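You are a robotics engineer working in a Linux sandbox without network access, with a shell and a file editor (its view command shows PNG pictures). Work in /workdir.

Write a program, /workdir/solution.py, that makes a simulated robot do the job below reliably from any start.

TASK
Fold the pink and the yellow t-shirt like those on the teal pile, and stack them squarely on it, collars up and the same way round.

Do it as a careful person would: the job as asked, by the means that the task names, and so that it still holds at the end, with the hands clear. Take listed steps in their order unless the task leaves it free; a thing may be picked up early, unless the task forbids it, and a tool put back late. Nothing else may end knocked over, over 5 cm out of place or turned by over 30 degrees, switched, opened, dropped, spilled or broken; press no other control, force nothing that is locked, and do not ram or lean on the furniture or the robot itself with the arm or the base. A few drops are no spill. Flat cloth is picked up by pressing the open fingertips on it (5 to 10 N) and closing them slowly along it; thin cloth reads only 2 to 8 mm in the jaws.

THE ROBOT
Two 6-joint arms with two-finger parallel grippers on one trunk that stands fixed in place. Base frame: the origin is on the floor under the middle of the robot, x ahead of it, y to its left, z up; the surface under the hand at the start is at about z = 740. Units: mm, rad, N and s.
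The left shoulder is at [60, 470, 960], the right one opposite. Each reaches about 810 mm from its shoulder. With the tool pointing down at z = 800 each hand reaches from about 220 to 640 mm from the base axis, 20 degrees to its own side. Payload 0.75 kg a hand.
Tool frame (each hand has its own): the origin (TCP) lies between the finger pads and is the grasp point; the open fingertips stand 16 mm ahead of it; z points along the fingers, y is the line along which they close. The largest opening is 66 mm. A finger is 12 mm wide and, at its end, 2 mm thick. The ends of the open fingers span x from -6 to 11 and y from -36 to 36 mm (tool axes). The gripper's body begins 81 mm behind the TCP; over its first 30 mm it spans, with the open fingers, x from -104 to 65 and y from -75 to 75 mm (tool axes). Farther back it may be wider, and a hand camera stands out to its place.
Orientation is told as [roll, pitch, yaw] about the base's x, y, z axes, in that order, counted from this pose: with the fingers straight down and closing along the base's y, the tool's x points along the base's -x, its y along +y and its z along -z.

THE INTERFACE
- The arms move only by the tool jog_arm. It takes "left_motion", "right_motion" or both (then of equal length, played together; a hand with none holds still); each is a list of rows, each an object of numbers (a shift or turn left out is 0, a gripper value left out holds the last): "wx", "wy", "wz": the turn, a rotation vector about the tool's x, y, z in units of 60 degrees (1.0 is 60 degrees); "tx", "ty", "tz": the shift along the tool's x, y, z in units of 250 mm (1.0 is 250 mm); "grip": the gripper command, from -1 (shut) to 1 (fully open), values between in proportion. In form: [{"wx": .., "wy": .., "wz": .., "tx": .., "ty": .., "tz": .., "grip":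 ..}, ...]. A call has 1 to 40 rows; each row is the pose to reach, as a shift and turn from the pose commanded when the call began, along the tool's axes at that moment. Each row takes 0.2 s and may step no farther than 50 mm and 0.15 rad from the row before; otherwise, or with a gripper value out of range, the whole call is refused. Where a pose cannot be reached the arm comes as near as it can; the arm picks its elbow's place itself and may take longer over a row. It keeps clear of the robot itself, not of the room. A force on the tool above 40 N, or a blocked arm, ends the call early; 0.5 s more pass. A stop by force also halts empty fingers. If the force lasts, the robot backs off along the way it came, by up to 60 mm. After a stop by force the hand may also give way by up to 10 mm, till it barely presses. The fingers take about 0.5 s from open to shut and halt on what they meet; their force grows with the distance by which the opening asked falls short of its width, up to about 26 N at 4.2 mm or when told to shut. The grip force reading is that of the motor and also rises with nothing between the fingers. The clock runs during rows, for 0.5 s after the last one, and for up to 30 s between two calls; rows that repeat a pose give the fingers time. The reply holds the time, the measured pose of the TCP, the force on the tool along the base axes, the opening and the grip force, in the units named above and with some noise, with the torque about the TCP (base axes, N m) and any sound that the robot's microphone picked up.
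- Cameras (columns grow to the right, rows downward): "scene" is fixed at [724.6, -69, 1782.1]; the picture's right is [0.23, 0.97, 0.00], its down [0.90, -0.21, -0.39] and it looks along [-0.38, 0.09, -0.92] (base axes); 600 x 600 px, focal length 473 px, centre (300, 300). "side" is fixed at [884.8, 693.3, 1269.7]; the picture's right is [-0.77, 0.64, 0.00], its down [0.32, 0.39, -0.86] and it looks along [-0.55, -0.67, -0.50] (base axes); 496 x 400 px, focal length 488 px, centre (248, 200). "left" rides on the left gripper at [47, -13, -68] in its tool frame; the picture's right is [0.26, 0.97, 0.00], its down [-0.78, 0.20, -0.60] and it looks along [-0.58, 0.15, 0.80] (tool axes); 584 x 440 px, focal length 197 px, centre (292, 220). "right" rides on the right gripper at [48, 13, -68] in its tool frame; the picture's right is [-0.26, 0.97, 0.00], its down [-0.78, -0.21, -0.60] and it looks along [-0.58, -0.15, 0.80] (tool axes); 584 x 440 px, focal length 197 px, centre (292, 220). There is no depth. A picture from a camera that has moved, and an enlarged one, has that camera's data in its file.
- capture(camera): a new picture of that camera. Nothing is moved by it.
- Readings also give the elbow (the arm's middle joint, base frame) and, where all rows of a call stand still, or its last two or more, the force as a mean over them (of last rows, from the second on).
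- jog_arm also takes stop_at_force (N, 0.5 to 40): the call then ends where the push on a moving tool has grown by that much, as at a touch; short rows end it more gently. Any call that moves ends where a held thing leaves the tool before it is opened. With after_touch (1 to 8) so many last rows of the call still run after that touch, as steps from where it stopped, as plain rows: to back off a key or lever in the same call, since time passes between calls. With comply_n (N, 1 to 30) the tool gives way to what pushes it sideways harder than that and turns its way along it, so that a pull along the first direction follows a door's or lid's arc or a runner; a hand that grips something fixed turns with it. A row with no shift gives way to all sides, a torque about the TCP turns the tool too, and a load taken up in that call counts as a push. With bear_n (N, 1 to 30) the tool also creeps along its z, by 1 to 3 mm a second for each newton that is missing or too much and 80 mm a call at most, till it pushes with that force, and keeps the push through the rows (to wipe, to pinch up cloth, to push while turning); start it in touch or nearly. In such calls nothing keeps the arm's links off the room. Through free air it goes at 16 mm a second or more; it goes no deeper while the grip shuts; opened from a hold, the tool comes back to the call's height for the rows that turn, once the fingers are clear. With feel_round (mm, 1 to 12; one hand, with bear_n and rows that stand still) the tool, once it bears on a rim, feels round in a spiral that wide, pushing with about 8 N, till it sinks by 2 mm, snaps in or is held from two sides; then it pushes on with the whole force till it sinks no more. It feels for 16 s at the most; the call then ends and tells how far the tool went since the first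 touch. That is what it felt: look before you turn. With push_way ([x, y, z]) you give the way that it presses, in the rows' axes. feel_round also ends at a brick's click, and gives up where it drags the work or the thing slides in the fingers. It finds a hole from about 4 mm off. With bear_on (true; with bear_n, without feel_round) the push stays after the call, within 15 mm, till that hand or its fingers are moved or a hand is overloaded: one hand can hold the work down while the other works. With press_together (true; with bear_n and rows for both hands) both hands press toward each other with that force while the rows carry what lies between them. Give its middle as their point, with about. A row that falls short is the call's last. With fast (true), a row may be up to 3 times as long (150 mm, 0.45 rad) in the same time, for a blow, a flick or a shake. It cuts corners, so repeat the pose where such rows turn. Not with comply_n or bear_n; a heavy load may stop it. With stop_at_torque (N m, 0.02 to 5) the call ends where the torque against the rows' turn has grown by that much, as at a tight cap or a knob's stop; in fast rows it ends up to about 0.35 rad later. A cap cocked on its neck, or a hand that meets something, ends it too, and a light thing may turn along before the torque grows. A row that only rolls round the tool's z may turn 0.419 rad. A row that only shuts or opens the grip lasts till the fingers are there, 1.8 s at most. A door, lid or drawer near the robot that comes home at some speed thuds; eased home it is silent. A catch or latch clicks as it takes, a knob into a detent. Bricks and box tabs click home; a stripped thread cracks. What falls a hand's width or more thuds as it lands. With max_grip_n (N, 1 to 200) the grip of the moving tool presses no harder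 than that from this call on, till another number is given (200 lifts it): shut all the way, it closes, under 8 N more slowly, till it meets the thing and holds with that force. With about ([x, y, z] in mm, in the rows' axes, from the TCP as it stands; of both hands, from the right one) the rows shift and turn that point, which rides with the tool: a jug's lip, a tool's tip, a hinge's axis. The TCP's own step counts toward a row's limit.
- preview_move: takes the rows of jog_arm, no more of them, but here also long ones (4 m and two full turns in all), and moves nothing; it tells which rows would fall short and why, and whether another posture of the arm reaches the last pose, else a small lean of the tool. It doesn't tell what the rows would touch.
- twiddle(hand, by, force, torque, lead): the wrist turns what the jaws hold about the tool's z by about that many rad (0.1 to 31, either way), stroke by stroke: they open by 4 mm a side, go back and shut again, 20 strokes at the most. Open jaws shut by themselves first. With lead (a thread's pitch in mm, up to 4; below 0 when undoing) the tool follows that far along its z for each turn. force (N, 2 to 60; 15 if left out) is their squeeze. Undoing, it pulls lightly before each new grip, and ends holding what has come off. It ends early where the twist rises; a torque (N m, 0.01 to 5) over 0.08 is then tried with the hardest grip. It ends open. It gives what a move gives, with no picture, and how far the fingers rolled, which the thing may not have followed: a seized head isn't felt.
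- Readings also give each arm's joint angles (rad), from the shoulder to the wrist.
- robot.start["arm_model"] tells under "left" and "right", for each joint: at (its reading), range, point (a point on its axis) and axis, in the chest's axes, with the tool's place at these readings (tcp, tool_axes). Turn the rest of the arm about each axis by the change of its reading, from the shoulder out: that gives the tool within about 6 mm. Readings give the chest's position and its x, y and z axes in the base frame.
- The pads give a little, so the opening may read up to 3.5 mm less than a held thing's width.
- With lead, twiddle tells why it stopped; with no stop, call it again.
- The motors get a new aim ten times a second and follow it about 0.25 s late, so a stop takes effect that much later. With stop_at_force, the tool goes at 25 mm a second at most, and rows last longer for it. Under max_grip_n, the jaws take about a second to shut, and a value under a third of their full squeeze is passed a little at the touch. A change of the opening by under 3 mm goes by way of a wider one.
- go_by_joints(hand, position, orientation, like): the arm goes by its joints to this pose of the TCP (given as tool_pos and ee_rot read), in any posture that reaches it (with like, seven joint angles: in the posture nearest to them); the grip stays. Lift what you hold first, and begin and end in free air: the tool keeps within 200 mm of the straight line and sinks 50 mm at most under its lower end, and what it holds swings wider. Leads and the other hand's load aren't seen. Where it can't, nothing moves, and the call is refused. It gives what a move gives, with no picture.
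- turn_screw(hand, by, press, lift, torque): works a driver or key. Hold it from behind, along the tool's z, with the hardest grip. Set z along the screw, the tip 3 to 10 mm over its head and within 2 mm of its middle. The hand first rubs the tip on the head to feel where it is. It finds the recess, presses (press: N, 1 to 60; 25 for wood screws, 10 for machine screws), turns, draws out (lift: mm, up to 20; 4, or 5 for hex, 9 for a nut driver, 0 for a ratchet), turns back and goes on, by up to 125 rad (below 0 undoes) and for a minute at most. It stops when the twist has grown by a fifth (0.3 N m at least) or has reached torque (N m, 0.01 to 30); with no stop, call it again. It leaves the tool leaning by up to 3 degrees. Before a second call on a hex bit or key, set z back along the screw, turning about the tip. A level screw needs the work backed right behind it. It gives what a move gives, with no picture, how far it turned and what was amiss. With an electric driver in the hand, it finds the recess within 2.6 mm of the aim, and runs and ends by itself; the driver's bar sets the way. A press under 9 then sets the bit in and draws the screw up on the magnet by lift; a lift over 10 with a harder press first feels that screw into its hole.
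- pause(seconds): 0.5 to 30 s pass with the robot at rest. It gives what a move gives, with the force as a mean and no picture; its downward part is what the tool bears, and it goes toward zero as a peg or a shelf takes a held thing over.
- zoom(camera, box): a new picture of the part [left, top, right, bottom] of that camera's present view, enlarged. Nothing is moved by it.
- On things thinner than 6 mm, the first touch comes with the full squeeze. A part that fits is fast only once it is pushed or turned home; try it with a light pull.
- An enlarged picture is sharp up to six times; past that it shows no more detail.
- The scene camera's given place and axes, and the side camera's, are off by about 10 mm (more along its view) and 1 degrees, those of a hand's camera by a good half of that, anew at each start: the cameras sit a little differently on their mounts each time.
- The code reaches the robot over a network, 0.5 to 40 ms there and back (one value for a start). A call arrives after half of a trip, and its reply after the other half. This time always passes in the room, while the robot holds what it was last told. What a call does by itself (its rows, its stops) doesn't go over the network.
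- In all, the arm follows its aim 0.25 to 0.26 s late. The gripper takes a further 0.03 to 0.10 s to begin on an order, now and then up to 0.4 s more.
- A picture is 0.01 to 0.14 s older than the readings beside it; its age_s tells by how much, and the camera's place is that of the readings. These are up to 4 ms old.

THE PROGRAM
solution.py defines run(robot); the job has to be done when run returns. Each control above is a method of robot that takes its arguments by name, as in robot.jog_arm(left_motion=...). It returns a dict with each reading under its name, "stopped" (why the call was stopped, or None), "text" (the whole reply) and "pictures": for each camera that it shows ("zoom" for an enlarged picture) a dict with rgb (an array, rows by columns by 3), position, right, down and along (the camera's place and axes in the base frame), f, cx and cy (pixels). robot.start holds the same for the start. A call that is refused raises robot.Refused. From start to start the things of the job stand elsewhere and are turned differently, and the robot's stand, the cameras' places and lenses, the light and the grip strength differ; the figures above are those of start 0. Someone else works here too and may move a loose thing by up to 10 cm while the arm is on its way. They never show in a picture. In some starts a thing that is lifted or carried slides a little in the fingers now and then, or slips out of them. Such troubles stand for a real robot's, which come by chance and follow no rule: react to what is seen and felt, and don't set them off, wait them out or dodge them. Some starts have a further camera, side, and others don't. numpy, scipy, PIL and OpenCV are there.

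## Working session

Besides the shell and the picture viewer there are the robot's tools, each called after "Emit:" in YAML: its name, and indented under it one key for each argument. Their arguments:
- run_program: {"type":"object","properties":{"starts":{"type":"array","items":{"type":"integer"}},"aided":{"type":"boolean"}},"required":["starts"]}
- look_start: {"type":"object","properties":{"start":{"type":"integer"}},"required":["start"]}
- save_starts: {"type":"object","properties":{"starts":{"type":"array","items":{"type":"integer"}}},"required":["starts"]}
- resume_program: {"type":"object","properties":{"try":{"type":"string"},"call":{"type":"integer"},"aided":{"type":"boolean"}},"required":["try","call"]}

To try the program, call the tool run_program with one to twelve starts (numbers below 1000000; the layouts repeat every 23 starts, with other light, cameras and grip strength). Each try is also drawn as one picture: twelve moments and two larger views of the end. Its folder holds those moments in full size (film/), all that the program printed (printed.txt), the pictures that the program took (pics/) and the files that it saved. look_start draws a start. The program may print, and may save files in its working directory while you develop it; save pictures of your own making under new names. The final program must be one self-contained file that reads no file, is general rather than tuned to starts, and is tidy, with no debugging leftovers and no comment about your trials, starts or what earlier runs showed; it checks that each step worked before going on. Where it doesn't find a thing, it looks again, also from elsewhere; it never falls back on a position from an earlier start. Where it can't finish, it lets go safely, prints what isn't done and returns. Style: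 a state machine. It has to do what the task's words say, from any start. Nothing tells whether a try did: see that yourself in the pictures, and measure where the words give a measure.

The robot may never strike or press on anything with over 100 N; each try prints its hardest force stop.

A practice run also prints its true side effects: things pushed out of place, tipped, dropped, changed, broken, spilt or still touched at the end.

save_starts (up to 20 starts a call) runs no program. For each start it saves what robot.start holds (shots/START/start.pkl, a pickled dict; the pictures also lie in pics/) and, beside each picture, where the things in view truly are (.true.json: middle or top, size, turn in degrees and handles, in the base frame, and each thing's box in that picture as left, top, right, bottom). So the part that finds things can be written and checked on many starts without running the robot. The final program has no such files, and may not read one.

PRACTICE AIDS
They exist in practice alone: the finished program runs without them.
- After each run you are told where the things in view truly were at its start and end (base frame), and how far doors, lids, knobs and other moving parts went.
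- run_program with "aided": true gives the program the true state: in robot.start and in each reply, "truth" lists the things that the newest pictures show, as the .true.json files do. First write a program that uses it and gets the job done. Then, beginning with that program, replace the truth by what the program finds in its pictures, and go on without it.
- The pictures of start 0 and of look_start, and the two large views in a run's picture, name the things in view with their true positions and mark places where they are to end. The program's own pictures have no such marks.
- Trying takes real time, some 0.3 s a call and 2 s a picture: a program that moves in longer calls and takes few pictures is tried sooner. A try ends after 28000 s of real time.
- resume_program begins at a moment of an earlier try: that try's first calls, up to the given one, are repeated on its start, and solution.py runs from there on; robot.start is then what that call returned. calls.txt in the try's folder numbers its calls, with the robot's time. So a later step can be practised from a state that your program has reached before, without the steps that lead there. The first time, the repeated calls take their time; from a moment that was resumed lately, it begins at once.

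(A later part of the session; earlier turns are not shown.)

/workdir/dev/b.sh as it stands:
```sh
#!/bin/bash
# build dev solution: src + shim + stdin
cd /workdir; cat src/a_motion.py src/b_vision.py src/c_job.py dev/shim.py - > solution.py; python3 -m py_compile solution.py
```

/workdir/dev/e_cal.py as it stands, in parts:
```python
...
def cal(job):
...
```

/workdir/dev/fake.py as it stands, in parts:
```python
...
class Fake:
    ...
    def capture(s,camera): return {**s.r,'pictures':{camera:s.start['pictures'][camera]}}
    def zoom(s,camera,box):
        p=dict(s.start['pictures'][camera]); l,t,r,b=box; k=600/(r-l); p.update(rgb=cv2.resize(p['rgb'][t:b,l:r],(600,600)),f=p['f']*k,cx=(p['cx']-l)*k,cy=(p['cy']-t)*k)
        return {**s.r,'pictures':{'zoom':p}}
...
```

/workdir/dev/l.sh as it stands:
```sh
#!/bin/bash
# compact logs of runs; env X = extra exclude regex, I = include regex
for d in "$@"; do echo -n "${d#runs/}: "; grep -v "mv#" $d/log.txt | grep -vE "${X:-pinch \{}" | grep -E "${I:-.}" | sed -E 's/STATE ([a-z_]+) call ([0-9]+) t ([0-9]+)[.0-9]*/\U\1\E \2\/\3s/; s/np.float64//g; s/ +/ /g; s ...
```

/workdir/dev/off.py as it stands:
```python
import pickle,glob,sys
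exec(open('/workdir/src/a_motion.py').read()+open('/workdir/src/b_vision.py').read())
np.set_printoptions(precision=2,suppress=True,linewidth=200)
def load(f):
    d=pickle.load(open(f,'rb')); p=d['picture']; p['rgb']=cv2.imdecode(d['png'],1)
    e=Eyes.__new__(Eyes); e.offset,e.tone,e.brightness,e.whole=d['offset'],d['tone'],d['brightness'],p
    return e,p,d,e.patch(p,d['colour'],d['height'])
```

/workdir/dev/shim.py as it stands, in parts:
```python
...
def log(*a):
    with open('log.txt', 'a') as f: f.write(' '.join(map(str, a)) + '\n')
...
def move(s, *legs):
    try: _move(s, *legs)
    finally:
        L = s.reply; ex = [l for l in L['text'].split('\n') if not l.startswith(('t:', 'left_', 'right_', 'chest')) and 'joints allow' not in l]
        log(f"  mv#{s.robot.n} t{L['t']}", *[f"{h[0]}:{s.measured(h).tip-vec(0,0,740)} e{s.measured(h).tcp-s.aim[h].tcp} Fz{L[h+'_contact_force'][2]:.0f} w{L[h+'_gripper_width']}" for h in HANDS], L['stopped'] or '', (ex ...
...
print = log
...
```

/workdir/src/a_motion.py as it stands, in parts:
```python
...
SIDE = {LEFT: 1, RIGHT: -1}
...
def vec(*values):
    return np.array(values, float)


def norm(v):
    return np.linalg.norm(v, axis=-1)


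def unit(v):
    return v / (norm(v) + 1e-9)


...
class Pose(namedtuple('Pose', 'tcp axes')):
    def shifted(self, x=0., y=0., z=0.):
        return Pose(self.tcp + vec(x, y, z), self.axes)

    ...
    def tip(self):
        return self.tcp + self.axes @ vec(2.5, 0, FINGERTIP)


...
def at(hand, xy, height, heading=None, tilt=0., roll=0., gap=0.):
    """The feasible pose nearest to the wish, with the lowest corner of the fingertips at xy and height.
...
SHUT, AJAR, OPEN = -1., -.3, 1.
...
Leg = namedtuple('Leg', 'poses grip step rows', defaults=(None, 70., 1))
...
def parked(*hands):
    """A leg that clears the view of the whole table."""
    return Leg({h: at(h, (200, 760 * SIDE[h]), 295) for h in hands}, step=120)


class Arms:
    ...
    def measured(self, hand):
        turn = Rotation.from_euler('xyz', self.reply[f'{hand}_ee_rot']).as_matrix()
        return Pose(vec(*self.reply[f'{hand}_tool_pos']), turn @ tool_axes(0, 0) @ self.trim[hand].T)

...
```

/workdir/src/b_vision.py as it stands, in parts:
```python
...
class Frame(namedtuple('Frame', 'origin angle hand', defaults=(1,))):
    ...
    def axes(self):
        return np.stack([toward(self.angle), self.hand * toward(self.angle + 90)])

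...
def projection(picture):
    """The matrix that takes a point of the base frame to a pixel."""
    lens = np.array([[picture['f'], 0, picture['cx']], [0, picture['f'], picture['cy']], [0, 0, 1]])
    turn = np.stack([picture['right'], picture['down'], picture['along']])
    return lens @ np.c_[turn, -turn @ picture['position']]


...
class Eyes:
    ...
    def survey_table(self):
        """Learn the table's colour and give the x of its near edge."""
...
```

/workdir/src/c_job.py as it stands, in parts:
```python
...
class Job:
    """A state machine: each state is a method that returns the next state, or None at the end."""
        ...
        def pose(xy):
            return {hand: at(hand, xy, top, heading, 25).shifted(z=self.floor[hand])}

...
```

Emit:
run_program:
  starts: [15,8,22,20,16,1]

```text
start 15: the program ran to its end; ended at 60 s after 28 calls; force stops 0; side effects: none; picture: runs/054_start15/film.png
truly, at the start (base frame, mm): pink t-shirt middle [441.0, 371.0, 766.0], its own corners (two of the hem, then the upper outer ends) [[460.0, 367.0, 741.0], [418.0, 419.0, 741.0], [392.0, 452.0, 745.0], [516.0, 306.0, 741.0]], the middle of its top edge [426.0, 485.0, 741.0], 24% lying open; yellow t-shirt middle [434.0, -359.0, 766.0], its own corners (two of the hem, then the upper outer ends) [[421.0, -346.0, 741.0], [427.0, -413.0, 741.0], [432.0, -454.0, 745.0], [406.0, -264.0, 741.0]], the middle of its top edge [386.0, -463.0, 741.0], 24% lying open
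truly, at the end (base frame, mm): pink t-shirt middle [441.0, 371.0, 766.0], its own corners (two of the hem, then the upper outer ends) [[460.0, 367.0, 741.0], [418.0, 419.0, 741.0], [392.0, 452.0, 745.0], [516.0, 306.0, 741.0]], the middle of its top edge [426.0, 485.0, 741.0], 24% lying open; yellow t-shirt middle [434.0, -359.0, 766.0], its own corners (two of the hem, then the upper outer ends) [[421.0, -346.0, 741.0], [427.0, -413.0, 741.0], [432.0, -454.0, 745.0], [406.0, -264.0, 741.0]], the middle of its top edge [386.0, -463.0, 741.0], 24% lying open; folded teal t-shirt middle [695.0, -445.0, 771.0], turned -89.0 degrees; folded teal t-shirt middle [705.0, -441.0, 750.0], turned -91.0 degrees; laundry basket middle [820.0, 500.0, 775.0], turned -85.0 degrees

start 8: the program ran to its end; ended at 57 s after 28 calls; force stops 0; side effects: none; picture: runs/054_start8/film.png
truly, at the start (base frame, mm): pink t-shirt middle [318.0, 405.0, 766.0], its own corners (two of the hem, then the upper outer ends) [[334.0, 395.0, 741.0], [314.0, 458.0, 741.0], [301.0, 498.0, 745.0], [366.0, 318.0, 741.0]], the middle of its top edge [344.0, 517.0, 741.0], 24% lying open; yellow t-shirt middle [283.0, -391.0, 766.0], its own corners (two of the hem, then the upper outer ends) [[271.0, -377.0, 741.0], [271.0, -444.0, 741.0], [271.0, -486.0, 745.0], [264.0, -294.0, 741.0]], the middle of its top edge [224.0, -490.0, 741.0], 24% lying open; laundry basket middle [670.0, 550.0, 775.0], turned -85.0 degrees
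truly, at the end (base frame, mm): pink t-shirt middle [318.0, 405.0, 766.0], its own corners (two of the hem, then the upper outer ends) [[334.0, 395.0, 741.0], [314.0, 458.0, 741.0], [301.0, 498.0, 745.0], [366.0, 318.0, 741.0]], the middle of its top edge [344.0, 517.0, 741.0], 24% lying open; yellow t-shirt middle [283.0, -391.0, 766.0], its own corners (two of the hem, then the upper outer ends) [[271.0, -377.0, 741.0], [271.0, -444.0, 741.0], [271.0, -486.0, 745.0], [264.0, -294.0, 741.0]], the middle of its top edge [224.0, -490.0, 741.0], 24% lying open; folded teal t-shirt middle [545.0, -394.0, 771.0], turned -89.0 degrees; folded teal t-shirt middle [555.0, -390.0, 750.0], turned -91.0 degrees; laundry basket middle [670.0, 550.0, 775.0], turned -85.0 degrees

start 22: the program ran to its end; ended at 78 s after 40 calls; force stops 0; side effects: none; picture: runs/054_start22/film.png
truly, at the start (base frame, mm): pink t-shirt middle [328.0, 230.0, 766.0], its own corners (two of the hem, then the upper outer ends) [[346.0, 229.0, 741.0], [297.0, 274.0, 741.0], [266.0, 302.0, 745.0], [412.0, 177.0, 741.0]], the middle of its top edge [295.0, 340.0, 741.0], 24% lying open; yellow t-shirt middle [285.0, -540.0, 766.0], its own corners (two of the hem, then the upper outer ends) [[272.0, -527.0, 741.0], [278.0, -593.0, 741.0], [282.0, -635.0, 745.0], [257.0, -445.0, 741.0]], the middle of its top edge [236.0, -644.0, 741.0], 24% lying open
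truly, at the end (base frame, mm): pink t-shirt middle [328.0, 230.0, 766.0], its own corners (two of the hem, then the upper outer ends) [[346.0, 229.0, 741.0], [297.0, 274.0, 741.0], [266.0, 302.0, 745.0], [412.0, 177.0, 741.0]], the middle of its top edge [295.0, 340.0, 741.0], 24% lying open; yellow t-shirt middle [285.0, -540.0, 766.0], its own corners (two of the hem, then the upper outer ends) [[272.0, -527.0, 741.0], [278.0, -593.0, 741.0], [282.0, -635.0, 745.0], [257.0, -445.0, 741.0]], the middle of its top edge [236.0, -644.0, 741.0], 24% lying open; laundry basket middle [681.0, 355.0, 775.0], turned -83.0 degrees; folded teal t-shirt middle [545.0, -595.0, 771.0], turned -89.0 degrees; folded teal t-shirt middle [555.0, -591.0, 750.0], turned -91.0 degrees

start 20: the program ran to its end; ended at 61 s after 28 calls; force stops 0; side effects: none; picture: runs/054_start20/film.png
truly, at the start (base frame, mm): pink t-shirt middle [625.0, 449.0, 766.0], its own corners (two of the hem, then the upper outer ends) [[644.0, 444.0, 741.0], [605.0, 498.0, 741.0], [581.0, 533.0, 745.0], [697.0, 380.0, 741.0]], the middle of its top edge [616.0, 563.0, 741.0], 24% lying open; yellow t-shirt middle [601.0, -428.0, 766.0], its own corners (two of the hem, then the upper outer ends) [[586.0, -416.0, 741.0], [599.0, -482.0, 741.0], [608.0, -523.0, 745.0], [563.0, -337.0, 741.0]], the middle of its top edge [563.0, -537.0, 741.0], 24% lying open
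truly, at the end (base frame, mm): pink t-shirt middle [625.0, 449.0, 766.0], its own corners (two of the hem, then the upper outer ends) [[644.0, 444.0, 741.0], [605.0, 498.0, 741.0], [581.0, 533.0, 745.0], [697.0, 380.0, 741.0]], the middle of its top edge [616.0, 563.0, 741.0], 24% lying open; yellow t-shirt middle [601.0, -428.0, 766.0], its own corners (two of the hem, then the upper outer ends) [[586.0, -416.0, 741.0], [599.0, -482.0, 741.0], [608.0, -523.0, 745.0], [563.0, -337.0, 741.0]], the middle of its top edge [563.0, -537.0, 741.0], 24% lying open; folded teal t-shirt middle [845.0, -394.0, 771.0], turned -89.0 degrees; folded teal t-shirt middle [855.0, -390.0, 750.0], turned -91.0 degrees

start 16: the program ran to its end; ended at 61 s after 28 calls; force stops 0; side effects: none; picture: runs/054_start16/film.png
truly, at the start (base frame, mm): pink t-shirt middle [376.0, 415.0, 766.0], its own corners (two of the hem, then the upper outer ends) [[394.0, 409.0, 741.0], [358.0, 466.0, 741.0], [335.0, 501.0, 745.0], [443.0, 343.0, 741.0]], the middle of its top edge [373.0, 530.0, 741.0], 24% lying open; yellow t-shirt middle [312.0, -302.0, 766.0], its own corners (two of the hem, then the upper outer ends) [[295.0, -292.0, 741.0], [319.0, -355.0, 741.0], [334.0, -394.0, 745.0], [260.0, -217.0, 741.0]], the middle of its top edge [292.0, -415.0, 741.0], 24% lying open
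truly, at the end (base frame, mm): pink t-shirt middle [376.0, 415.0, 766.0], its own corners (two of the hem, then the upper outer ends) [[394.0, 409.0, 741.0], [358.0, 466.0, 741.0], [335.0, 501.0, 745.0], [443.0, 343.0, 741.0]], the middle of its top edge [373.0, 530.0, 741.0], 24% lying open; yellow t-shirt middle [312.0, -302.0, 766.0], its own corners (two of the hem, then the upper outer ends) [[295.0, -292.0, 741.0], [319.0, -355.0, 741.0], [334.0, -394.0, 745.0], [260.0, -217.0, 741.0]], the middle of its top edge [292.0, -415.0, 741.0], 24% lying open; folded teal t-shirt middle [595.0, -345.0, 771.0], turned -89.0 degrees; folded teal t-shirt middle [605.0, -341.0, 750.0], turned -91.0 degrees

start 1: the program ran to its end; ended at 58 s after 28 calls; force stops 0; side effects: none; picture: runs/054_start1/film.png
truly, at the start (base frame, mm): pink t-shirt middle [484.0, 434.0, 766.0], its own corners (two of the hem, then the upper outer ends) [[498.0, 422.0, 741.0], [487.0, 488.0, 741.0], [480.0, 529.0, 745.0], [519.0, 342.0, 741.0]], the middle of its top edge [525.0, 542.0, 741.0], 24% lying open; yellow t-shirt middle [427.0, -356.0, 766.0], its own corners (two of the hem, then the upper outer ends) [[413.0, -344.0, 741.0], [424.0, -410.0, 741.0], [431.0, -451.0, 745.0], [392.0, -264.0, 741.0]], the middle of its top edge [386.0, -464.0, 741.0], 24% lying open
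truly, at the end (base frame, mm): pink t-shirt middle [484.0, 434.0, 766.0], its own corners (two of the hem, then the upper outer ends) [[498.0, 422.0, 741.0], [487.0, 488.0, 741.0], [480.0, 529.0, 745.0], [519.0, 342.0, 741.0]], the middle of its top edge [525.0, 542.0, 741.0], 24% lying open; yellow t-shirt middle [427.0, -356.0, 766.0], its own corners (two of the hem, then the upper outer ends) [[413.0, -344.0, 741.0], [424.0, -410.0, 741.0], [431.0, -451.0, 745.0], [392.0, -264.0, 741.0]], the middle of its top edge [386.0, -464.0, 741.0], 24% lying open; folded teal t-shirt middle [695.0, -345.0, 771.0], turned -89.0 degrees; folded teal t-shirt middle [705.0, -341.0, 750.0], turned -91.0 degrees
```

```bash
cd /workdir; X=tip dev/l.sh runs/054*; python3 - <<'E'
exec(open('dev/off.py').read())
for d in sorted(glob.glob('runs/054*')):
    M,D=pickle.load(open(d+'/cal.pkl','rb')); print(d)
    for h in HANDS: print(' ',h[0],' '.join('   -   ' if r['seen'][h] is None else '%3.0f,%3.0f'%tuple(Pose(*r['pose'][h]).tip[:2]-r['seen'][h]) for r in D))
E
```

```text
054_start1: CAL 0/0s;a move ended early: out of reach;a move ended early: out of reach;a move ended early: out of reach;a move ended early: out of reach;a move ended early: out of reach;a move ended early: out of reach;a move ended early: out of reach;a move ended early: out of reach;a move ended early: out of reach;a move ended early: out of reach;a move ended early: out of reach;END 57.8;
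054_start15: CAL 0/0s;a move ended early: out of reach;a move ended early: out of reach;a move ended early: out of reach;a move ended early: out of reach;a move ended early: out of reach;a move ended early: out of reach;a move ended early: out of reach;a move ended early: out of reach;a move ended early: out of reach;a move ended early: out of reach;a move ended early: out of reach;END 59.6;
054_start16: CAL 0/0s;a move ended early: out of reach;a move ended early: out of reach;a move ended early: out of reach;a move ended early: out of reach;a move ended early: out of reach;a move ended early: out of reach;a move ended early: out of reach;a move ended early: out of reach;a move ended early: out of reach;a move ended early: out of reach;a move ended early: out of reach;END 61.3;
054_start20: CAL 0/0s;a move ended early: out of reach;a move ended early: out of reach;a move ended early: out of reach;a move ended early: out of reach;a move ended early: out of reach;a move ended early: out of reach;a move ended early: out of reach;a move ended early: out of reach;a move ended early: out of reach;a move ended early: out of reach;a move ended early: out of reach;END 61.4;
054_start22: CAL 0/0s;a move ended early: out of reach;a move ended early: out of reach;a move ended early: out of reach;a move ended early: out of reach;a move ended early: out of reach;END 77.8;
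054_start8: CAL 0/0s;a move ended early: out of reach;a move ended early: out of reach;a move ended early: out of reach;a move ended early: out of reach;a move ended early: out of reach;a move ended early: out of reach;a move ended early: out of reach;a move ended early: out of reach;a move ended early: out of reach;a move ended early: out of reach;a move ended early: out of reach;END 57.2;
runs/054_start1
  l -16, -1 -12,  1 -14, -1  28,-35 -17, -1
  r -13,-10  -8, -4 -11,-11  29, 35 -12, -9
runs/054_start15
  l    -       -    -41, 12  -1, -6    -   
  r  -1,  4 -11,  5 -37, 10  43, 16  -1,  5
runs/054_start16
  l -14, 13 -36, 16    -    -21,  3 -14, 13
  r    -    -25, -8 -27, -8  -2, 45    -   
runs/054_start20
  l   3, 17  -5, 12    -      1,  8   3, 16
  r    -      7, 15 -25,-26  15, 42    -   
runs/054_start22
  l -25,-13 -27,-18 -26,-13 -22, -6 -22,-12 -43, -5 -25,-12 -44, -9 -30,-16  -9,  0 -22,-11
  r -26, 16 -28, 20 -26, 16 -30,  7 -34,  7 -42,-13 -26, 16 -45, -4 -36, 18  -9, -8 -35,  7
runs/054_start8
  l -26, -5 -39, 23    -     -2, 14 -38, 24
  r  -3,  0 -12,  1 -37, 15    -    -12,  1
```

```bash
cd /workdir && grep -m3 -B1 "out of reach" runs/054_start1/log.txt | cut -c1-700; echo; grep "out of reach" runs/054_start22/log.txt | grep mv | head -3| cut -c1-600; python3 - <<'E'
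exec(open('dev/off.py').read())
M,D=pickle.load(open('runs/054_start22/cal.pkl','rb'))
ims=[]
for r in D:
    print(r['q']['left'])
    im=cv2.imdecode(r['png'],1)
    for h in HANDS:
        t=Pose(*r['pose'][h]).tip
        for q,c in((t,(0,0,255)),(vec(*r['seen'][h],t[2]),(0,255,0))):
            u=projection(r['pic'])@np.r_[q,1]; cv2.circle(im,(int(u[0]/u[2]),int(u[1]/u[2])),5,c,-1)
    ims.append(cv2.resize(im[100:500],(300,200)))
ims.append(ims[0]*0)
cv2.imwrite('view/t.png',np.vstack([np.hstack(ims[i:i+4]) for i in(0,4,8)]))
E
```

```text
  mv#1 t2.4 l:[199. 756. 288.] e[-1. -3. -7.] Fz-6 w65.8 r:[ 194. -755.  282.] e[ -6.   5. -13.] Fz-4 w65.9  
  mv#3 t6.1 l:[566. 116. 164.] e[0. 0. 0.] Fz5 w0.0 r:[ 563. -114.  167.] e[0. 0. 0.] Fz3 w0.0  (['left hand out of reach, approached as far as the arm can: row 14 (row 14: joint 6 at its end (1 is at the shoulder); short by 8.0 mm and 0.122 rad)', 'right hand out of reach, approached as far as the arm can: row 14 (row 14: joint 6 at its end (1 is at the shoulder); short by 8.0 mm and 0.14 rad)'], [[0.51, 0.518, 0.0, 1.747, 2.201, 0.374, -3.023], [0.515, 0.511, 0.0, 1.759, 2.231, 0.386, -3.046]])
a move ended early: out of reach
  mv#4 t8.3 l:[706. 153. 161.] e[0. 0. 0.] Fz9 w0.0 r:[ 708. -156.  158.] e[0. 0. 0.] Fz4 w0.0  (['left hand out of reach, approached as far as the arm can: row 7 (row 7: joint 6 at its end (1 is at the shoulder); short by 13.0 mm and 0.244 rad)', 'right hand out of reach, approached as far as the arm can: row 7 (row 7: joint 6 at its end (1 is at the shoulder); short by 12.0 mm and 0.209 rad)'], [[0.375, 0.824, 0.0, 1.26, 2.108, 0.326, -3.012], [0.37, 0.833, 0.0, 1.253, 2.087, 0.332, -3.063]])

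  mv#12 t21.5 l:[441. 109. 156.] e[0. 0. 0.] Fz4 w0.0 r:[ 446. -108.  153.] e[0. 0. 0.] Fz4 w0.0  (['left hand out of reach, approached as far as the arm can: row 6 (row 6: joint 6 at its end (1 is at the shoulder); short by 7.0 mm and 0.087 rad)', 'right hand out of reach, approached as far as the arm can: row 6 (row 6: joint 6 at its end (1 is at the shoulder); short by 6.0 mm and 0.07 rad)'], [[0.445, 0.456, 0.0, 1.963, 1.77, 0.885, -3.053], [0.443, 0.466, 0.0, 1.946, 1.758, 0.876, -3.058]])
  mv#16 t28.6 l:[385. 107. 168.] e[0. 0. 0.] Fz2 w0.0 r:[ 383. -106.  169.] e[0. 0. 0.] Fz3 w0.0  (['left hand out of reach, approached as far as the arm can: row 5 (row 5: joint 6 at its end (1 is at the shoulder); short by 3.0 mm and 0.052 rad)'], [[0.429, 0.463, 0.0, 1.916, 1.494, 1.143, -3.054], [0.433, 0.461, 0.0, 1.915, 1.485, 1.145, -3.053]])
  mv#23 t43.0 l:[652. 311. 183.] e[0. 0. 0.] Fz-3 w0.0 r:[ 650. -311.  183.] e[0. 0. 0.] Fz-3 w0.0  (["left hand out of reach, approached as far as the arm can: row 3 (row 3: the arm can't take that pose from this posture; short by 29.0 mm and 0.122 rad)", "right hand out of reach, approached as far as the arm can: row 3 (row 3: the arm can't take that pose from this posture; short by 29.0 mm and 0.122 rad)"], [[0.25, 0.443, 0.0, 1.656, 0.298, 0.117, -0.295], [0.251, 0.438, 0.0, 1.665, 0.272, 0.112, -0.269]])
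[0.585, 0.721, 0.0, 1.632, 2.278, 0.4, -0.375]
[0.417, 0.998, 0.0, 1.194, 2.361, 0.468, -0.401]
[0.585, 0.721, 0.0, 1.632, 2.283, 0.396, -0.389]
[0.611, 0.545, 0.0, 1.763, 1.211, 0.559, 0.314]
[0.534, 0.698, 0.0, 1.449, -0.047, 0.183, 2.142]
[0.766, 1.012, 0.0, 0.986, -1.328, 0.885, -0.321]
[0.579, 0.714, 0.0, 1.625, 2.295, 0.38, -0.407]
[0.822, 0.714, 0.0, 1.349, -1.047, 0.981, -0.321]
[0.389, 0.935, 0.0, 1.367, 1.984, 0.909, -0.311]
[0.682, 0.766, 0.0, 1.063, 0.0, 1.827, 1.169]
[0.527, 0.7, 0.0, 1.44, -0.017, 0.187, 2.098]
```

View /workdir/view/t.png

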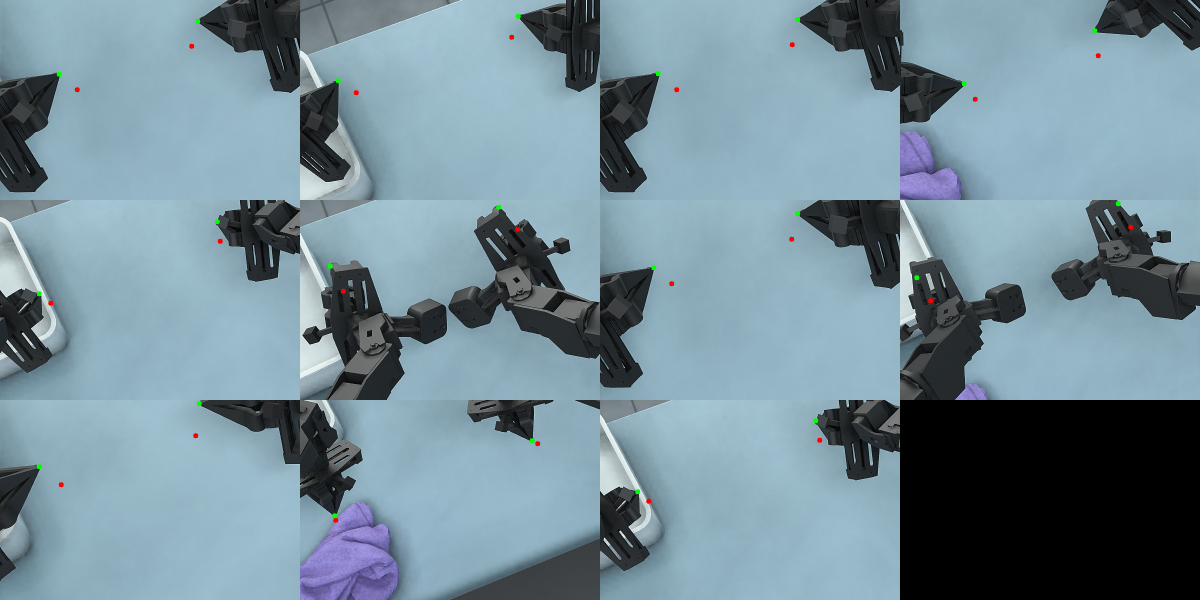

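```bash
cd /workdir && for n in 0 1 2 3 5 6 7 8 11 13 14 15 16 17 19 20 22; do [ -f shots/$n/pics/*side.png ] && echo -n "$n "; done; cat > dev/e_cal.py <<'E'
def cal(job):
    arms, eyes = job.arms, job.eyes; arms.move(parked(*HANDS)); job.edge = eyes.survey_table(); D = []; r = arms.robot
    x0 = max(job.edge + 60, 380); x0 = min(x0, 480)
    P = [(x0 + 60, 70, 60, -80, 68, 90), (600, 80, 100, -70, 80, 90), (700, 120, 130, -55, 80, 90), (x0, 80, 110, -100, 80, 90), (x0 + 40, 280, 150, -100, 80, 90), (620, 330, 170, -70, 80, 90),
         (x0 + 60, 100, 25, -85, 52, 90), (x0 + 60, 110, 25, None, 0, 0), (x0 + 60, 100, 25, None, 40, 0), (600, 110, 25, None, 0, 0), (660, 130, 25, None, 45, 0), (x0, 200, 90, None, -15, 0), (x0+60, 130, 25, 0, 20, 0), (x0 + 60, 70, 60, -80, 68, 90)]
    for x, y, z, hd, t, ro in P:
        po = {h: at(h, (x, y * SIDE[h]), z, None if hd is None else hd * SIDE[h], t, ro * SIDE[h]) for h in HANDS}; up = {h: po[h].shifted(y=30 * SIDE[h], z=max(20, 150 - z)) for h in HANDS}
        try: arms.move(Leg(up, SHUT), Leg(po))
        except Mishap as m: log(m); continue
        pics = {'scene': eyes.zoom(vec(x, 0), 2.4 * y + 220)}
        if 'side' in r.start['pictures']: pics['side'] = r.capture(camera='side')['pictures']['side']
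        D.append(dict(pics={c: {**{k: v for k, v in p.items() if k != 'rgb'}, 'png': cv2.imencode('.png', p['rgb'])[1]} for c, p in pics.items()}, pose={h: tuple(arms.measured(h)) for h in HANDS}, q={h: arms.reply[h + '_joint angles'] for h in HANDS}))
        try: arms.move(Leg(up))
        except Mishap as m: log(m)
        pickle.dump((r.start['arm_model'], D), open('cal.pkl', 'wb'))
Job.cal = cal
SETUP = lambda job: 'cal'
E
dev/b.sh < dev/e_cal.py && sed -i 's/^        p=dict(s.start/        p=dict(s.start/' dev/fake.py && python3 dev/fake.py 15 && X=tip dev/l.sh /tmp/fake
```

```text
0 1 2 3 5 6 7 8 11 13 14 15 16 17 19 20 22 /tmp/fake: CAL 0/0s;END 36.29999999999998;
```

Emit:
run_program:
  starts: [15,8,20,16,19]

```text
start 15: the program ran to its end; ended at 40 s after 58 calls; force stops 0; side effects: none; picture: runs/055_start15/film.png
truly, at the start (base frame, mm): pink t-shirt middle [441.0, 371.0, 766.0], its own corners (two of the hem, then the upper outer ends) [[460.0, 367.0, 741.0], [418.0, 419.0, 741.0], [392.0, 452.0, 745.0], [516.0, 306.0, 741.0]], the middle of its top edge [426.0, 485.0, 741.0], 24% lying open; yellow t-shirt middle [434.0, -359.0, 766.0], its own corners (two of the hem, then the upper outer ends) [[421.0, -346.0, 741.0], [427.0, -413.0, 741.0], [432.0, -454.0, 745.0], [406.0, -264.0, 741.0]], the middle of its top edge [386.0, -463.0, 741.0], 24% lying open
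truly, at the end (base frame, mm): pink t-shirt middle [441.0, 371.0, 766.0], its own corners (two of the hem, then the upper outer ends) [[460.0, 367.0, 741.0], [418.0, 419.0, 741.0], [392.0, 452.0, 745.0], [516.0, 306.0, 741.0]], the middle of its top edge [426.0, 485.0, 741.0], 24% lying open; yellow t-shirt middle [434.0, -359.0, 766.0], its own corners (two of the hem, then the upper outer ends) [[421.0, -346.0, 741.0], [427.0, -413.0, 741.0], [432.0, -454.0, 745.0], [406.0, -264.0, 741.0]], the middle of its top edge [386.0, -463.0, 741.0], 24% lying open; folded teal t-shirt middle [695.0, -445.0, 771.0], turned -89.0 degrees; folded teal t-shirt middle [705.0, -441.0, 750.0], turned -91.0 degrees

start 8: the program ran to its end; ended at 39 s after 58 calls; force stops 0; side effects: none; picture: runs/055_start8/film.png
truly, at the start (base frame, mm): pink t-shirt middle [318.0, 405.0, 766.0], its own corners (two of the hem, then the upper outer ends) [[334.0, 395.0, 741.0], [314.0, 458.0, 741.0], [301.0, 498.0, 745.0], [366.0, 318.0, 741.0]], the middle of its top edge [344.0, 517.0, 741.0], 24% lying open; yellow t-shirt middle [283.0, -391.0, 766.0], its own corners (two of the hem, then the upper outer ends) [[271.0, -377.0, 741.0], [271.0, -444.0, 741.0], [271.0, -486.0, 745.0], [264.0, -294.0, 741.0]], the middle of its top edge [224.0, -490.0, 741.0], 24% lying open; laundry basket middle [670.0, 550.0, 775.0], turned -85.0 degrees
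truly, at the end (base frame, mm): pink t-shirt middle [318.0, 405.0, 766.0], its own corners (two of the hem, then the upper outer ends) [[334.0, 395.0, 741.0], [314.0, 458.0, 741.0], [301.0, 498.0, 745.0], [366.0, 318.0, 741.0]], the middle of its top edge [344.0, 517.0, 741.0], 24% lying open; yellow t-shirt middle [283.0, -391.0, 766.0], its own corners (two of the hem, then the upper outer ends) [[271.0, -377.0, 741.0], [271.0, -444.0, 741.0], [271.0, -486.0, 745.0], [264.0, -294.0, 741.0]], the middle of its top edge [224.0, -490.0, 741.0], 24% lying open; folded teal t-shirt middle [545.0, -394.0, 771.0], turned -89.0 degrees; folded teal t-shirt middle [555.0, -390.0, 750.0], turned -91.0 degrees

start 20: the program ran to its end; ended at 38 s after 58 calls; force stops 0; side effects: none; picture: runs/055_start20/film.png
truly, at the start (base frame, mm): pink t-shirt middle [625.0, 449.0, 766.0], its own corners (two of the hem, then the upper outer ends) [[644.0, 444.0, 741.0], [605.0, 498.0, 741.0], [581.0, 533.0, 745.0], [697.0, 380.0, 741.0]], the middle of its top edge [616.0, 563.0, 741.0], 24% lying open; yellow t-shirt middle [601.0, -428.0, 766.0], its own corners (two of the hem, then the upper outer ends) [[586.0, -416.0, 741.0], [599.0, -482.0, 741.0], [608.0, -523.0, 745.0], [563.0, -337.0, 741.0]], the middle of its top edge [563.0, -537.0, 741.0], 24% lying open
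truly, at the end (base frame, mm): pink t-shirt middle [625.0, 449.0, 766.0], its own corners (two of the hem, then the upper outer ends) [[644.0, 444.0, 741.0], [605.0, 498.0, 741.0], [581.0, 533.0, 745.0], [697.0, 380.0, 741.0]], the middle of its top edge [616.0, 563.0, 741.0], 24% lying open; yellow t-shirt middle [601.0, -428.0, 766.0], its own corners (two of the hem, then the upper outer ends) [[586.0, -416.0, 741.0], [599.0, -482.0, 741.0], [608.0, -523.0, 745.0], [563.0, -337.0, 741.0]], the middle of its top edge [563.0, -537.0, 741.0], 24% lying open; folded teal t-shirt middle [845.0, -394.0, 771.0], turned -89.0 degrees; folded teal t-shirt middle [855.0, -390.0, 750.0], turned -91.0 degrees

start 16: the program ran to its end; ended at 41 s after 58 calls; force stops 0; side effects: none; picture: runs/055_start16/film.png
truly, at the start (base frame, mm): pink t-shirt middle [376.0, 415.0, 766.0], its own corners (two of the hem, then the upper outer ends) [[394.0, 409.0, 741.0], [358.0, 466.0, 741.0], [335.0, 501.0, 745.0], [443.0, 343.0, 741.0]], the middle of its top edge [373.0, 530.0, 741.0], 24% lying open; yellow t-shirt middle [312.0, -302.0, 766.0], its own corners (two of the hem, then the upper outer ends) [[295.0, -292.0, 741.0], [319.0, -355.0, 741.0], [334.0, -394.0, 745.0], [260.0, -217.0, 741.0]], the middle of its top edge [292.0, -415.0, 741.0], 24% lying open
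truly, at the end (base frame, mm): pink t-shirt middle [376.0, 415.0, 766.0], its own corners (two of the hem, then the upper outer ends) [[394.0, 409.0, 741.0], [358.0, 466.0, 741.0], [335.0, 501.0, 745.0], [443.0, 343.0, 741.0]], the middle of its top edge [373.0, 530.0, 741.0], 24% lying open; yellow t-shirt middle [312.0, -302.0, 766.0], its own corners (two of the hem, then the upper outer ends) [[295.0, -292.0, 741.0], [319.0, -355.0, 741.0], [334.0, -394.0, 745.0], [260.0, -217.0, 741.0]], the middle of its top edge [292.0, -415.0, 741.0], 24% lying open; folded teal t-shirt middle [595.0, -345.0, 771.0], turned -89.0 degrees; folded teal t-shirt middle [605.0, -341.0, 750.0], turned -91.0 degrees

start 19: the program ran to its end; ended at 38 s after 58 calls; force stops 0; side effects: none; picture: runs/055_start19/film.png
truly, at the start (base frame, mm): pink t-shirt middle [571.0, 234.0, 766.0], its own corners (two of the hem, then the upper outer ends) [[589.0, 231.0, 741.0], [544.0, 280.0, 741.0], [515.0, 311.0, 745.0], [651.0, 176.0, 741.0]], the middle of its top edge [546.0, 346.0, 741.0], 24% lying open; yellow t-shirt middle [467.0, -435.0, 766.0], its own corners (two of the hem, then the upper outer ends) [[456.0, -421.0, 741.0], [454.0, -487.0, 741.0], [454.0, -530.0, 745.0], [450.0, -338.0, 741.0]], the middle of its top edge [407.0, -533.0, 741.0], 24% lying open
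truly, at the end (base frame, mm): pink t-shirt middle [570.0, 231.0, 764.0], its own corners (two of the hem, then the upper outer ends) [[589.0, 231.0, 741.0], [543.0, 279.0, 741.0], [514.0, 309.0, 746.0], [651.0, 176.0, 741.0]], the middle of its top edge [543.0, 348.0, 742.0], 24% lying open; yellow t-shirt middle [467.0, -435.0, 766.0], its own corners (two of the hem, then the upper outer ends) [[456.0, -421.0, 741.0], [454.0, -487.0, 741.0], [454.0, -530.0, 745.0], [450.0, -338.0, 741.0]], the middle of its top edge [407.0, -533.0, 741.0], 24% lying open
```

```bash
cd /workdir; X=tip dev/l.sh runs/055*; cat > dev/cal.py <<'E'
exec(open('dev/off.py').read())
def px(p,q): u=projection(p)@np.r_[q,1]; return u[:2]/u[2],p['f']/u[2]
def detect(p,im,pose):
    c,k=px(p,pose.tip); b,_=px(p,pose.tip-50*pose.axes[:,2]); fw=unit(c-b); vis=norm(c-b)/k/50
    g=cv2.GaussianBlur(im.max(-1),(3,3),.7); P=np.argwhere(g<.55*np.percentile(g,70))[:,::-1]+.5; P=P[norm(P-c)<48*k]
    if len(P)<20 or vis<.6: return None
    a=P@fw; E=P[a>a.max()-6*k]
    return E.mean(0)+2.5*k*fw if norm(np.ptp(E,axis=0))<26*k and norm(E.mean(0)-c)<42*k else None
def data(d):
    M,D=pickle.load(open(d+'/cal.pkl','rb')); O=[]
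    for i,r in enumerate(D):
        for c,p in r['pics'].items():
            p['im']=cv2.imdecode(p['png'],1)
            for h in HANDS:
                u=detect(p,p['im'],Pose(*r['pose'][h]))
                if u is not None: O.append((i,c,h,u))
    return M,D,O
E
python3 - <<'E'
exec(open('dev/cal.py').read())
M,D,O=data('runs/055_start16'); ims=[]
for i,r in enumerate(D):
    p=r['pics']['side']; im=cv2.resize(p['im'][...,::-1],None,fx=2,fy=2)
    for j,c,h,u in O:
        if j==i and c=='side': cv2.circle(im,tuple((2*u).astype(int)),4,(0,255,0),-1)
    cs=[px(p,Pose(*r['pose'][h]).tip)[0]*2 for h in HANDS]
    for u in cs: cv2.circle(im,tuple(u.astype(int)),4,(0,0,255),-1)
    ims.append(cv2.resize(cv2.getRectSubPix(im,(400,300),tuple(np.mean(cs,0))),(200,150),interpolation=cv2.INTER_AREA))
ims+=[ims[0]*0]*(-len(ims)%5)
cv2.imwrite('view/t.png',np.vstack([np.hstack(ims[i:i+5]) for i in range(0,len(ims),5)]))
E
```

```text
055_start15: CAL 0/0s;END 40.4;
055_start16: CAL 0/0s;END 40.8;
055_start19: CAL 0/0s;END 38.5;
055_start20: CAL 0/0s;END 38.2;
055_start8: CAL 0/0s;END 39.4;
```

View /workdir/view/t.png

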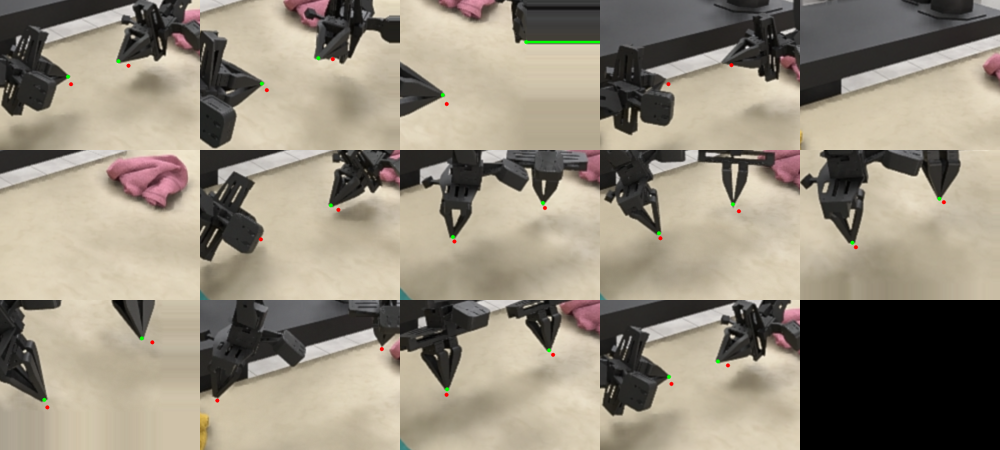

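```bash
cd /workdir && cat >> dev/cal.py <<'E'
def jac(m,q,tip):
    T=np.eye(3); t=vec(0,0,960); J=[]; A=[]
    for a0,p,ax,qi in zip(m['at'],m['point'],m['axis'],q):
        if not any(ax): continue
        P=T@p+t; a=T@ax; J.append(np.cross(a,tip-P)); A.append(a)
        R=Rotation.from_rotvec(a*(qi-a0)).as_matrix(); T=R@T; t=R@(t-P)+P
    return np.array(J).T*np.pi/180,np.array(A).T,T@m['tcp']+t
def system(M,D,O):
    A=[];b=[]
    for i,c,h,u in O:
        r=D[i]; p=r['pics'][c]; pose=Pose(*r['pose'][h]); tip=pose.tip; u0,k=px(p,tip)
        G=np.stack([(px(p,tip+e)[0]-u0)/k for e in np.eye(3)],1); row=np.zeros((2,24)); j=6*HANDS.index(h)
        row[:,j:j+6]=G@jac(M[h],r['q'][h],tip)[0]; j=12+6*(c=='side'); B=np.stack([p['right'],p['down'],p['along']])
        row[:,j:j+3]=G@B.T; row[:,j+3:j+6]=G@np.cross(B,tip-p['position']).T*np.pi/180
        A.append(row); b.append((u-u0)/k)
    return np.array(A),np.array(b)
def solve(A,b,S,s=2.):
    w=np.ones(len(b))/9
    for it in range(30):
        a=(A*np.sqrt(w)[:,None,None]).reshape(-1,A.shape[2])/s; y=(b*np.sqrt(w)[:,None]).ravel()/s
        x=S@a.T@np.linalg.solve(a@S@a.T+np.eye(len(y)),y); r=norm(A@x-b); w=1/(1+(r/4)**2)
    return x,r
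E
python3 - <<'E'
exec(open('dev/cal.py').read())
np.set_printoptions(precision=1)
for d in sorted(glob.glob('runs/055*')):
    M,D,O=data(d); A,b=system(M,D,O); x,r=solve(A,b,np.diag(np.r_[[3]*12,[7,7,15,.7,.7,.7]*2]**2))
    print(d,len(O),sum(o[1]=='side' for o in O),'res',np.percentile(r,[50,75,90]),'\n L',x[:6],'R',x[6:12],'cam',x[12:18])
    for h in HANDS: print('  ',*[(jac(M[h],D[i]['q'][h],Pose(*D[i]['pose'][h]).tip)[0]@x[6*HANDS.index(h):][:6]).round().astype(int) for i in (0,6,7,8,9,10,11,12)],'start',(jac(M[h],M[h]['at'],vec(*M[h]['tcp'])+vec(0,0,960))[0]@x[6*HANDS.index(h):][:6]).round())
E
```

```text
runs/055_start15 29 15 res [1.  1.5 8.7] 
 L [-1.  -0.2  0.4  2.8  1.7  0.1] R [-1.   0.1  0.1  2.4  1.8  0. ] cam [-0.8 -1.   0.1  0.2 -0.2  0.8]
   [10  5  9] [5 2 7] [-6  5  0] [-1 10 -3] [-5  6 -2] [-1 11 -5] [-8  3  2] [-4 11 -3] start [-7.  4. -1.]
   [ 9 -4  7] [ 5 -1  6] [-5 -6 -1] [ -1 -10  -5] [-5 -6 -4] [ -1 -11  -7] [-7 -3  1] [ -3 -11  -4] start [-4. -6. -1.]
runs/055_start16 32 20 res [0.8 1.1 1.4] 
 L [ 1.4  0.7 -0.3 -2.9 -0.5 -0.1] R [ 1.1  1.  -0.6 -2.5  0.6  0. ] cam [ 3.5 -4.1  7.5  0.6  0.6  0.2]
   [-16  -8 -10] [-13  -5  -9] [-1 -3 -4] [-6 -9 -3] [-3 -6 -5] [ -6 -12  -4] [ 2 -1 -4] [-1 -8 -2] start [ 5.  1. -2.]
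   [-14   8  -8] [-13   6  -9] [-2 -1 -7] [-6  5 -8] [-5  1 -9] [ -7   8 -10] [ 0 -2 -5] [-2  3 -5] start [-2.  0. -7.]
runs/055_start19 21 6 res [1.1 1.6 3.1] 
 L [ 0.2 -0.6 -0.9 -1.3 -2.7  0.1] R [-0.2 -0.7 -0.6  0.3 -2.6  0.1] cam [ -1.   -8.  -10.1   1.2  -0.1   0.5]
   [ 6 -1  0] [10  1  2] [ 15 -10   9] [ 12 -12  16] [14 -7 15] [12 -8 21] [15 -8  5] [ 12 -15  12] start [ 8. -8.  8.]
   [11 -2  2] [14 -2  4] [12 10  9] [12  9 15] [12  7 15] [12  4 19] [11  9  5] [ 9 12 10] start [7. 9. 8.]
runs/055_start20 25 12 res [0.8 1.1 1.6] 
 L [ 0.2  0.5 -1.  -1.5  0.9  0.1] R [-0.7 -0.6  0.8  2.5 -1.9  0. ] cam [ 2.   1.5 -8.3 -0.4  0.2  0.3]
   [-3 -4 -1] [-2 -2 -2] [1 3 0] [ 1 -2 -1] [ 1  2 -1] [ 1 -1 -1] [3 3 0] [3 1 1] start [3. 3. 1.]
   [13 -8  2] [12 -5  4] [3 5 2] [ 5 -3  5] [4 3 4] [ 6 -4  6] [2 5 0] [2 2 1] start [-1.  4.  1.]
runs/055_start8 36 22 res [ 1.3  2.8 16.2] 
 L [-0.6 -0.3  0.6  3.9 -4.3  0.2] R [-0.6  0.5 -0.5 -1.5 -0.2  0.1] cam [ -1.2   0.5 -21.6   0.   -0.1   0.3]
   [19 12 -7] [20  9 -3] [  5 -15   0] [ 9 -6  8] [  8 -13   4] [10 -2 11] [  3 -16  -4] [  1 -12  -1] start [ 11. -11.  -1.]
   [ 1 -3 -5] [ 2 -5 -5] [ 8 -6 -3] [ 6 -3 -2] [ 7 -9 -3] [ 5 -7 -3] [ 8 -6 -2] [ 8 -4 -1] start [10. -2. -2.]
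```

```bash
cd /workdir && for n in 15 16 8 20; do grep -E "mv#(7|8|10|11) " runs/053_start$n/log.txt | sed -E 's/ w6[0-9.]+//g; s/\. / /g; s/ +/ /g'; done; python3 - <<'E'
exec(open('dev/cal.py').read())
M,D,O=data('runs/055_start15')
for r in D: print(r['q']['left'],end='')
E
```

```text
 mv#7 t5.8 l:[407 101 8.] e[ 0 -4 10.] Fz13 r:[404 -55 11.] e[ 1 -0 11.] Fz18 
 mv#8 t8.0 l:[402 99 8.] e[-1 -2 9.] Fz14 r:[411 -57 12.] e[ 4 1 11.] Fz17 
 mv#10 t11.0 l:[411 102 11.] e[ 3 -3 10.] Fz14 r:[404 -50 8.] e[ 2 5 11.] Fz8 
 mv#11 t13.2 l:[403 97 11.] e[-0 -4 10.] Fz19 r:[411 -56 8.] e[ 4 2 11.] Fz9 
 mv#7 t6.2 l:[409 135 8.] e[2 3 9.] Fz16 r:[405 -29 10.] e[ 3 -1 10.] Fz15 
 mv#8 t8.4 l:[404 131 8.] e[1 3 9.] Fz15 r:[409 -30 11.] e[ 3 0 11.] Fz16 
 mv#10 t11.4 l:[413 132 10.] e[5 0 9.] Fz17 r:[402 -29 7.] e[ 0 -1 11.] Fz14 
 mv#11 t13.7 l:[407 128 10.] e[4 0 9.] Fz14 r:[407 -31 7.] e[ 1 -0 10.] Fz11 
 mv#7 t5.8 l:[408 90 2.] e[ 1 -0 3.] Fz7 r:[401 -69 14.] e[-2 1 13.] Fz26 
 mv#8 t8.0 l:[403 89 2.] e[0 3 4.] Fz12 r:[406 -74 11.] e[-1 -1 11.] Fz24 
 mv#10 t10.8 l:[413 91 3.] e[6 2 2.] Fz3 r:[403 -65 11.] e[ 0 5 13.] Fz14 
 mv#11 t13.0 l:[404 86 3.] e[1 0 2.] Fz6 r:[408 -71 10.] e[ 1 3 12.] Fz13 
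 mv#7 t5.7 l:[534 95 8.] e[ 1 -1 14.] Fz16 r:[530 -61 8.] e[ 1 5 10.] Fz10 
 mv#8 t7.8 l:[529 92 8.] e[-1 0 13.] Fz20 r:[534 -70 6.] e[ 1 -1 8.] Fz11 
 mv#10 t10.9 l:[538 96 12.] e[ 4 0 13.] Fz19 r:[531 -63 7.] e[ 2 2 12.] Fz12 
 mv#11 t13.1 l:[531 90 12.] e[ 1 -1 13.] Fz23 r:[535 -70 6.] e[ 2 -1 12.] Fz14 
[0.525, 0.738, 0.0, 1.864, 1.988, 0.883, -1.031][0.384, 0.979, 0.0, 1.328, 1.967, 0.925, -0.791][0.328, 1.052, 0.0, 1.051, 1.969, 0.693, -0.618][0.471, 0.735, 0.0, 1.855, 1.735, 1.272, -1.014][-0.044, 0.623, 0.0, 1.89, 1.295, 1.573, -0.953][-0.12, 0.796, 0.0, 1.435, 1.569, 1.299, -0.621][0.499, 0.724, 0.0, 1.798, 1.559, 0.721, -0.728][0.757, 0.817, 0.0, 1.239, 0.002, 1.101, -0.003][0.768, 0.6, 0.0, 1.772, 0.012, 0.243, -0.012][0.588, 1.189, 0.0, 0.525, 0.009, 1.145, -0.01][0.513, 0.993, 0.0, 1.096, 0.019, 0.29, -0.021][0.696, 0.538, 0.0, 1.525, 0.003, 1.335, -0.009][0.819, 0.654, 0.0, 1.592, -0.393, 0.703, 1.093][0.531, 0.742, 0.0, 1.861, 1.993, 0.881, -1.033]
```

```bash
cd /workdir && python3 - <<'E'
exec(open('dev/cal.py').read())
np.set_printoptions(precision=1)
def ev(A,b,S,s=1.):
    a=A.reshape(-1,A.shape[2]); K=a@S@a.T+s*s*np.eye(len(a)); y=b.ravel(); return -.5*y@np.linalg.solve(K,y)-.5*np.linalg.slogdet(K)[1]
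for d in sorted(glob.glob('runs/055*')):
    M,D,O=data(d); A,b=system(M,D,O); cam=[7,7,15,.7,.7,.7]*2
    x,r=solve(A,b,np.diag(np.r_[[3]*12,cam]**2)); k=r<3.5; A,b,O=A[k],b[k],[o for o,kk in zip(O,k) if kk]
    X=np.zeros((len(O),2,12))
    for n,(i,c,h,u) in enumerate(O):
        p=D[i]['pics'][c]; pose=Pose(*D[i]['pose'][h]); u0,kk=px(p,pose.tip); G=np.stack([(px(p,pose.tip+e)[0]-u0)/kk for e in np.eye(3)],1); j=6*HANDS.index(h)
        X[n,:,j:j+3]=G@pose.axes; X[n,:,j+3:j+6]=G
    A=np.concatenate([A,X],2); print(d)
    for name,js,ex in(('joints',[1,.7,.7,2.5,2.5,2.5],[0]*6),('no4',[1,.7,.7,.3,2.5,2.5],[0]*6),('no4+tool',[1,.7,.7,.3,2.5,2.5],[5,5,2,0,0,0]),('no4+tool+base',[1,.7,.7,.3,2.5,2.5],[5,5,2,5,5,5]),('all',[1,.7,.7,2.5,2.5,2.5],[5,5,2,5,5,5])):
        S=np.diag(np.r_[js,js,cam,ex,ex]**2.); x,r=solve(A,b,S,1.); print('  %-14s ev %.0f rms %.1f'%(name,ev(A,b,S),np.sqrt((r**2).mean())),*((x[:5],x[6:11],x[24:]) if name=='all' else ()))
E
```

```text
runs/055_start15
  joints         ev -63 rms 1.0
  no4            ev -100 rms 1.5
  no4+tool       ev -89 rms 1.5
  no4+tool+base  ev -90 rms 1.4
  all            ev -64 rms 0.8 [-0.9 -0.  -0.3  2.4  1.7] [-0.7  0.1 -0.2  2.8  1.8] [ 0.7 -1.4 -2.2  0.9  1.9 -0.7  1.7 -0.  -1.4  1.5 -1.  -1. ]
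runs/055_start16
  joints         ev -69 rms 1.0
  no4            ev -115 rms 1.6
  no4+tool       ev -110 rms 1.6
  no4+tool+base  ev -110 rms 1.6
  all            ev -73 rms 0.8 [ 1.2  0.3  0.3 -3.1 -0.6] [ 0.8  0.3 -0.1 -2.4  0.4] [ 0.5 -0.8 -1.3  2.8 -3.   1.2  1.6  1.5 -0.7  0.4  2.8 -3.3]
runs/055_start19
  joints         ev -62 rms 1.3
  no4            ev -64 rms 1.4
  no4+tool       ev -64 rms 1.3
  no4+tool+base  ev -64 rms 1.2
  all            ev -63 rms 1.1 [ 0.1 -0.3 -0.7 -2.1 -2.5] [-0.4 -0.1 -0.3 -0.  -2.4] [-2.2 -2.  -0.3 -0.8 -1.4 -1.2 -1.8  2.9 -0.7 -1.4  2.9  1.6]
runs/055_start20
  joints         ev -56 rms 0.9
  no4            ev -79 rms 1.3
  no4+tool       ev -69 rms 1.0
  no4+tool+base  ev -69 rms 1.0
  all            ev -58 rms 0.7 [ 0.5  0.  -0.4 -1.4  0.6] [-1.  -0.1  0.3  2.2 -1.9] [ 1.5 -0.8 -0.4  3.2 -1.  -1.9  1.3  0.8 -1.6 -1.5 -0.6  1.9]
runs/055_start8
  joints         ev -79 rms 1.3
  no4            ev -147 rms 2.3
  no4+tool       ev -117 rms 1.8
  no4+tool+base  ev -117 rms 1.7
  all            ev -76 rms 0.9 [-1.   0.2  0.1  3.8 -3.6] [-0.4 -0.2 -0.2 -1.4 -0.2] [ 0.6 -0.8 -3.3 -2.1 -0.4  3.7  1.4  1.2 -0.7  1.6  1.3 -4. ]
```

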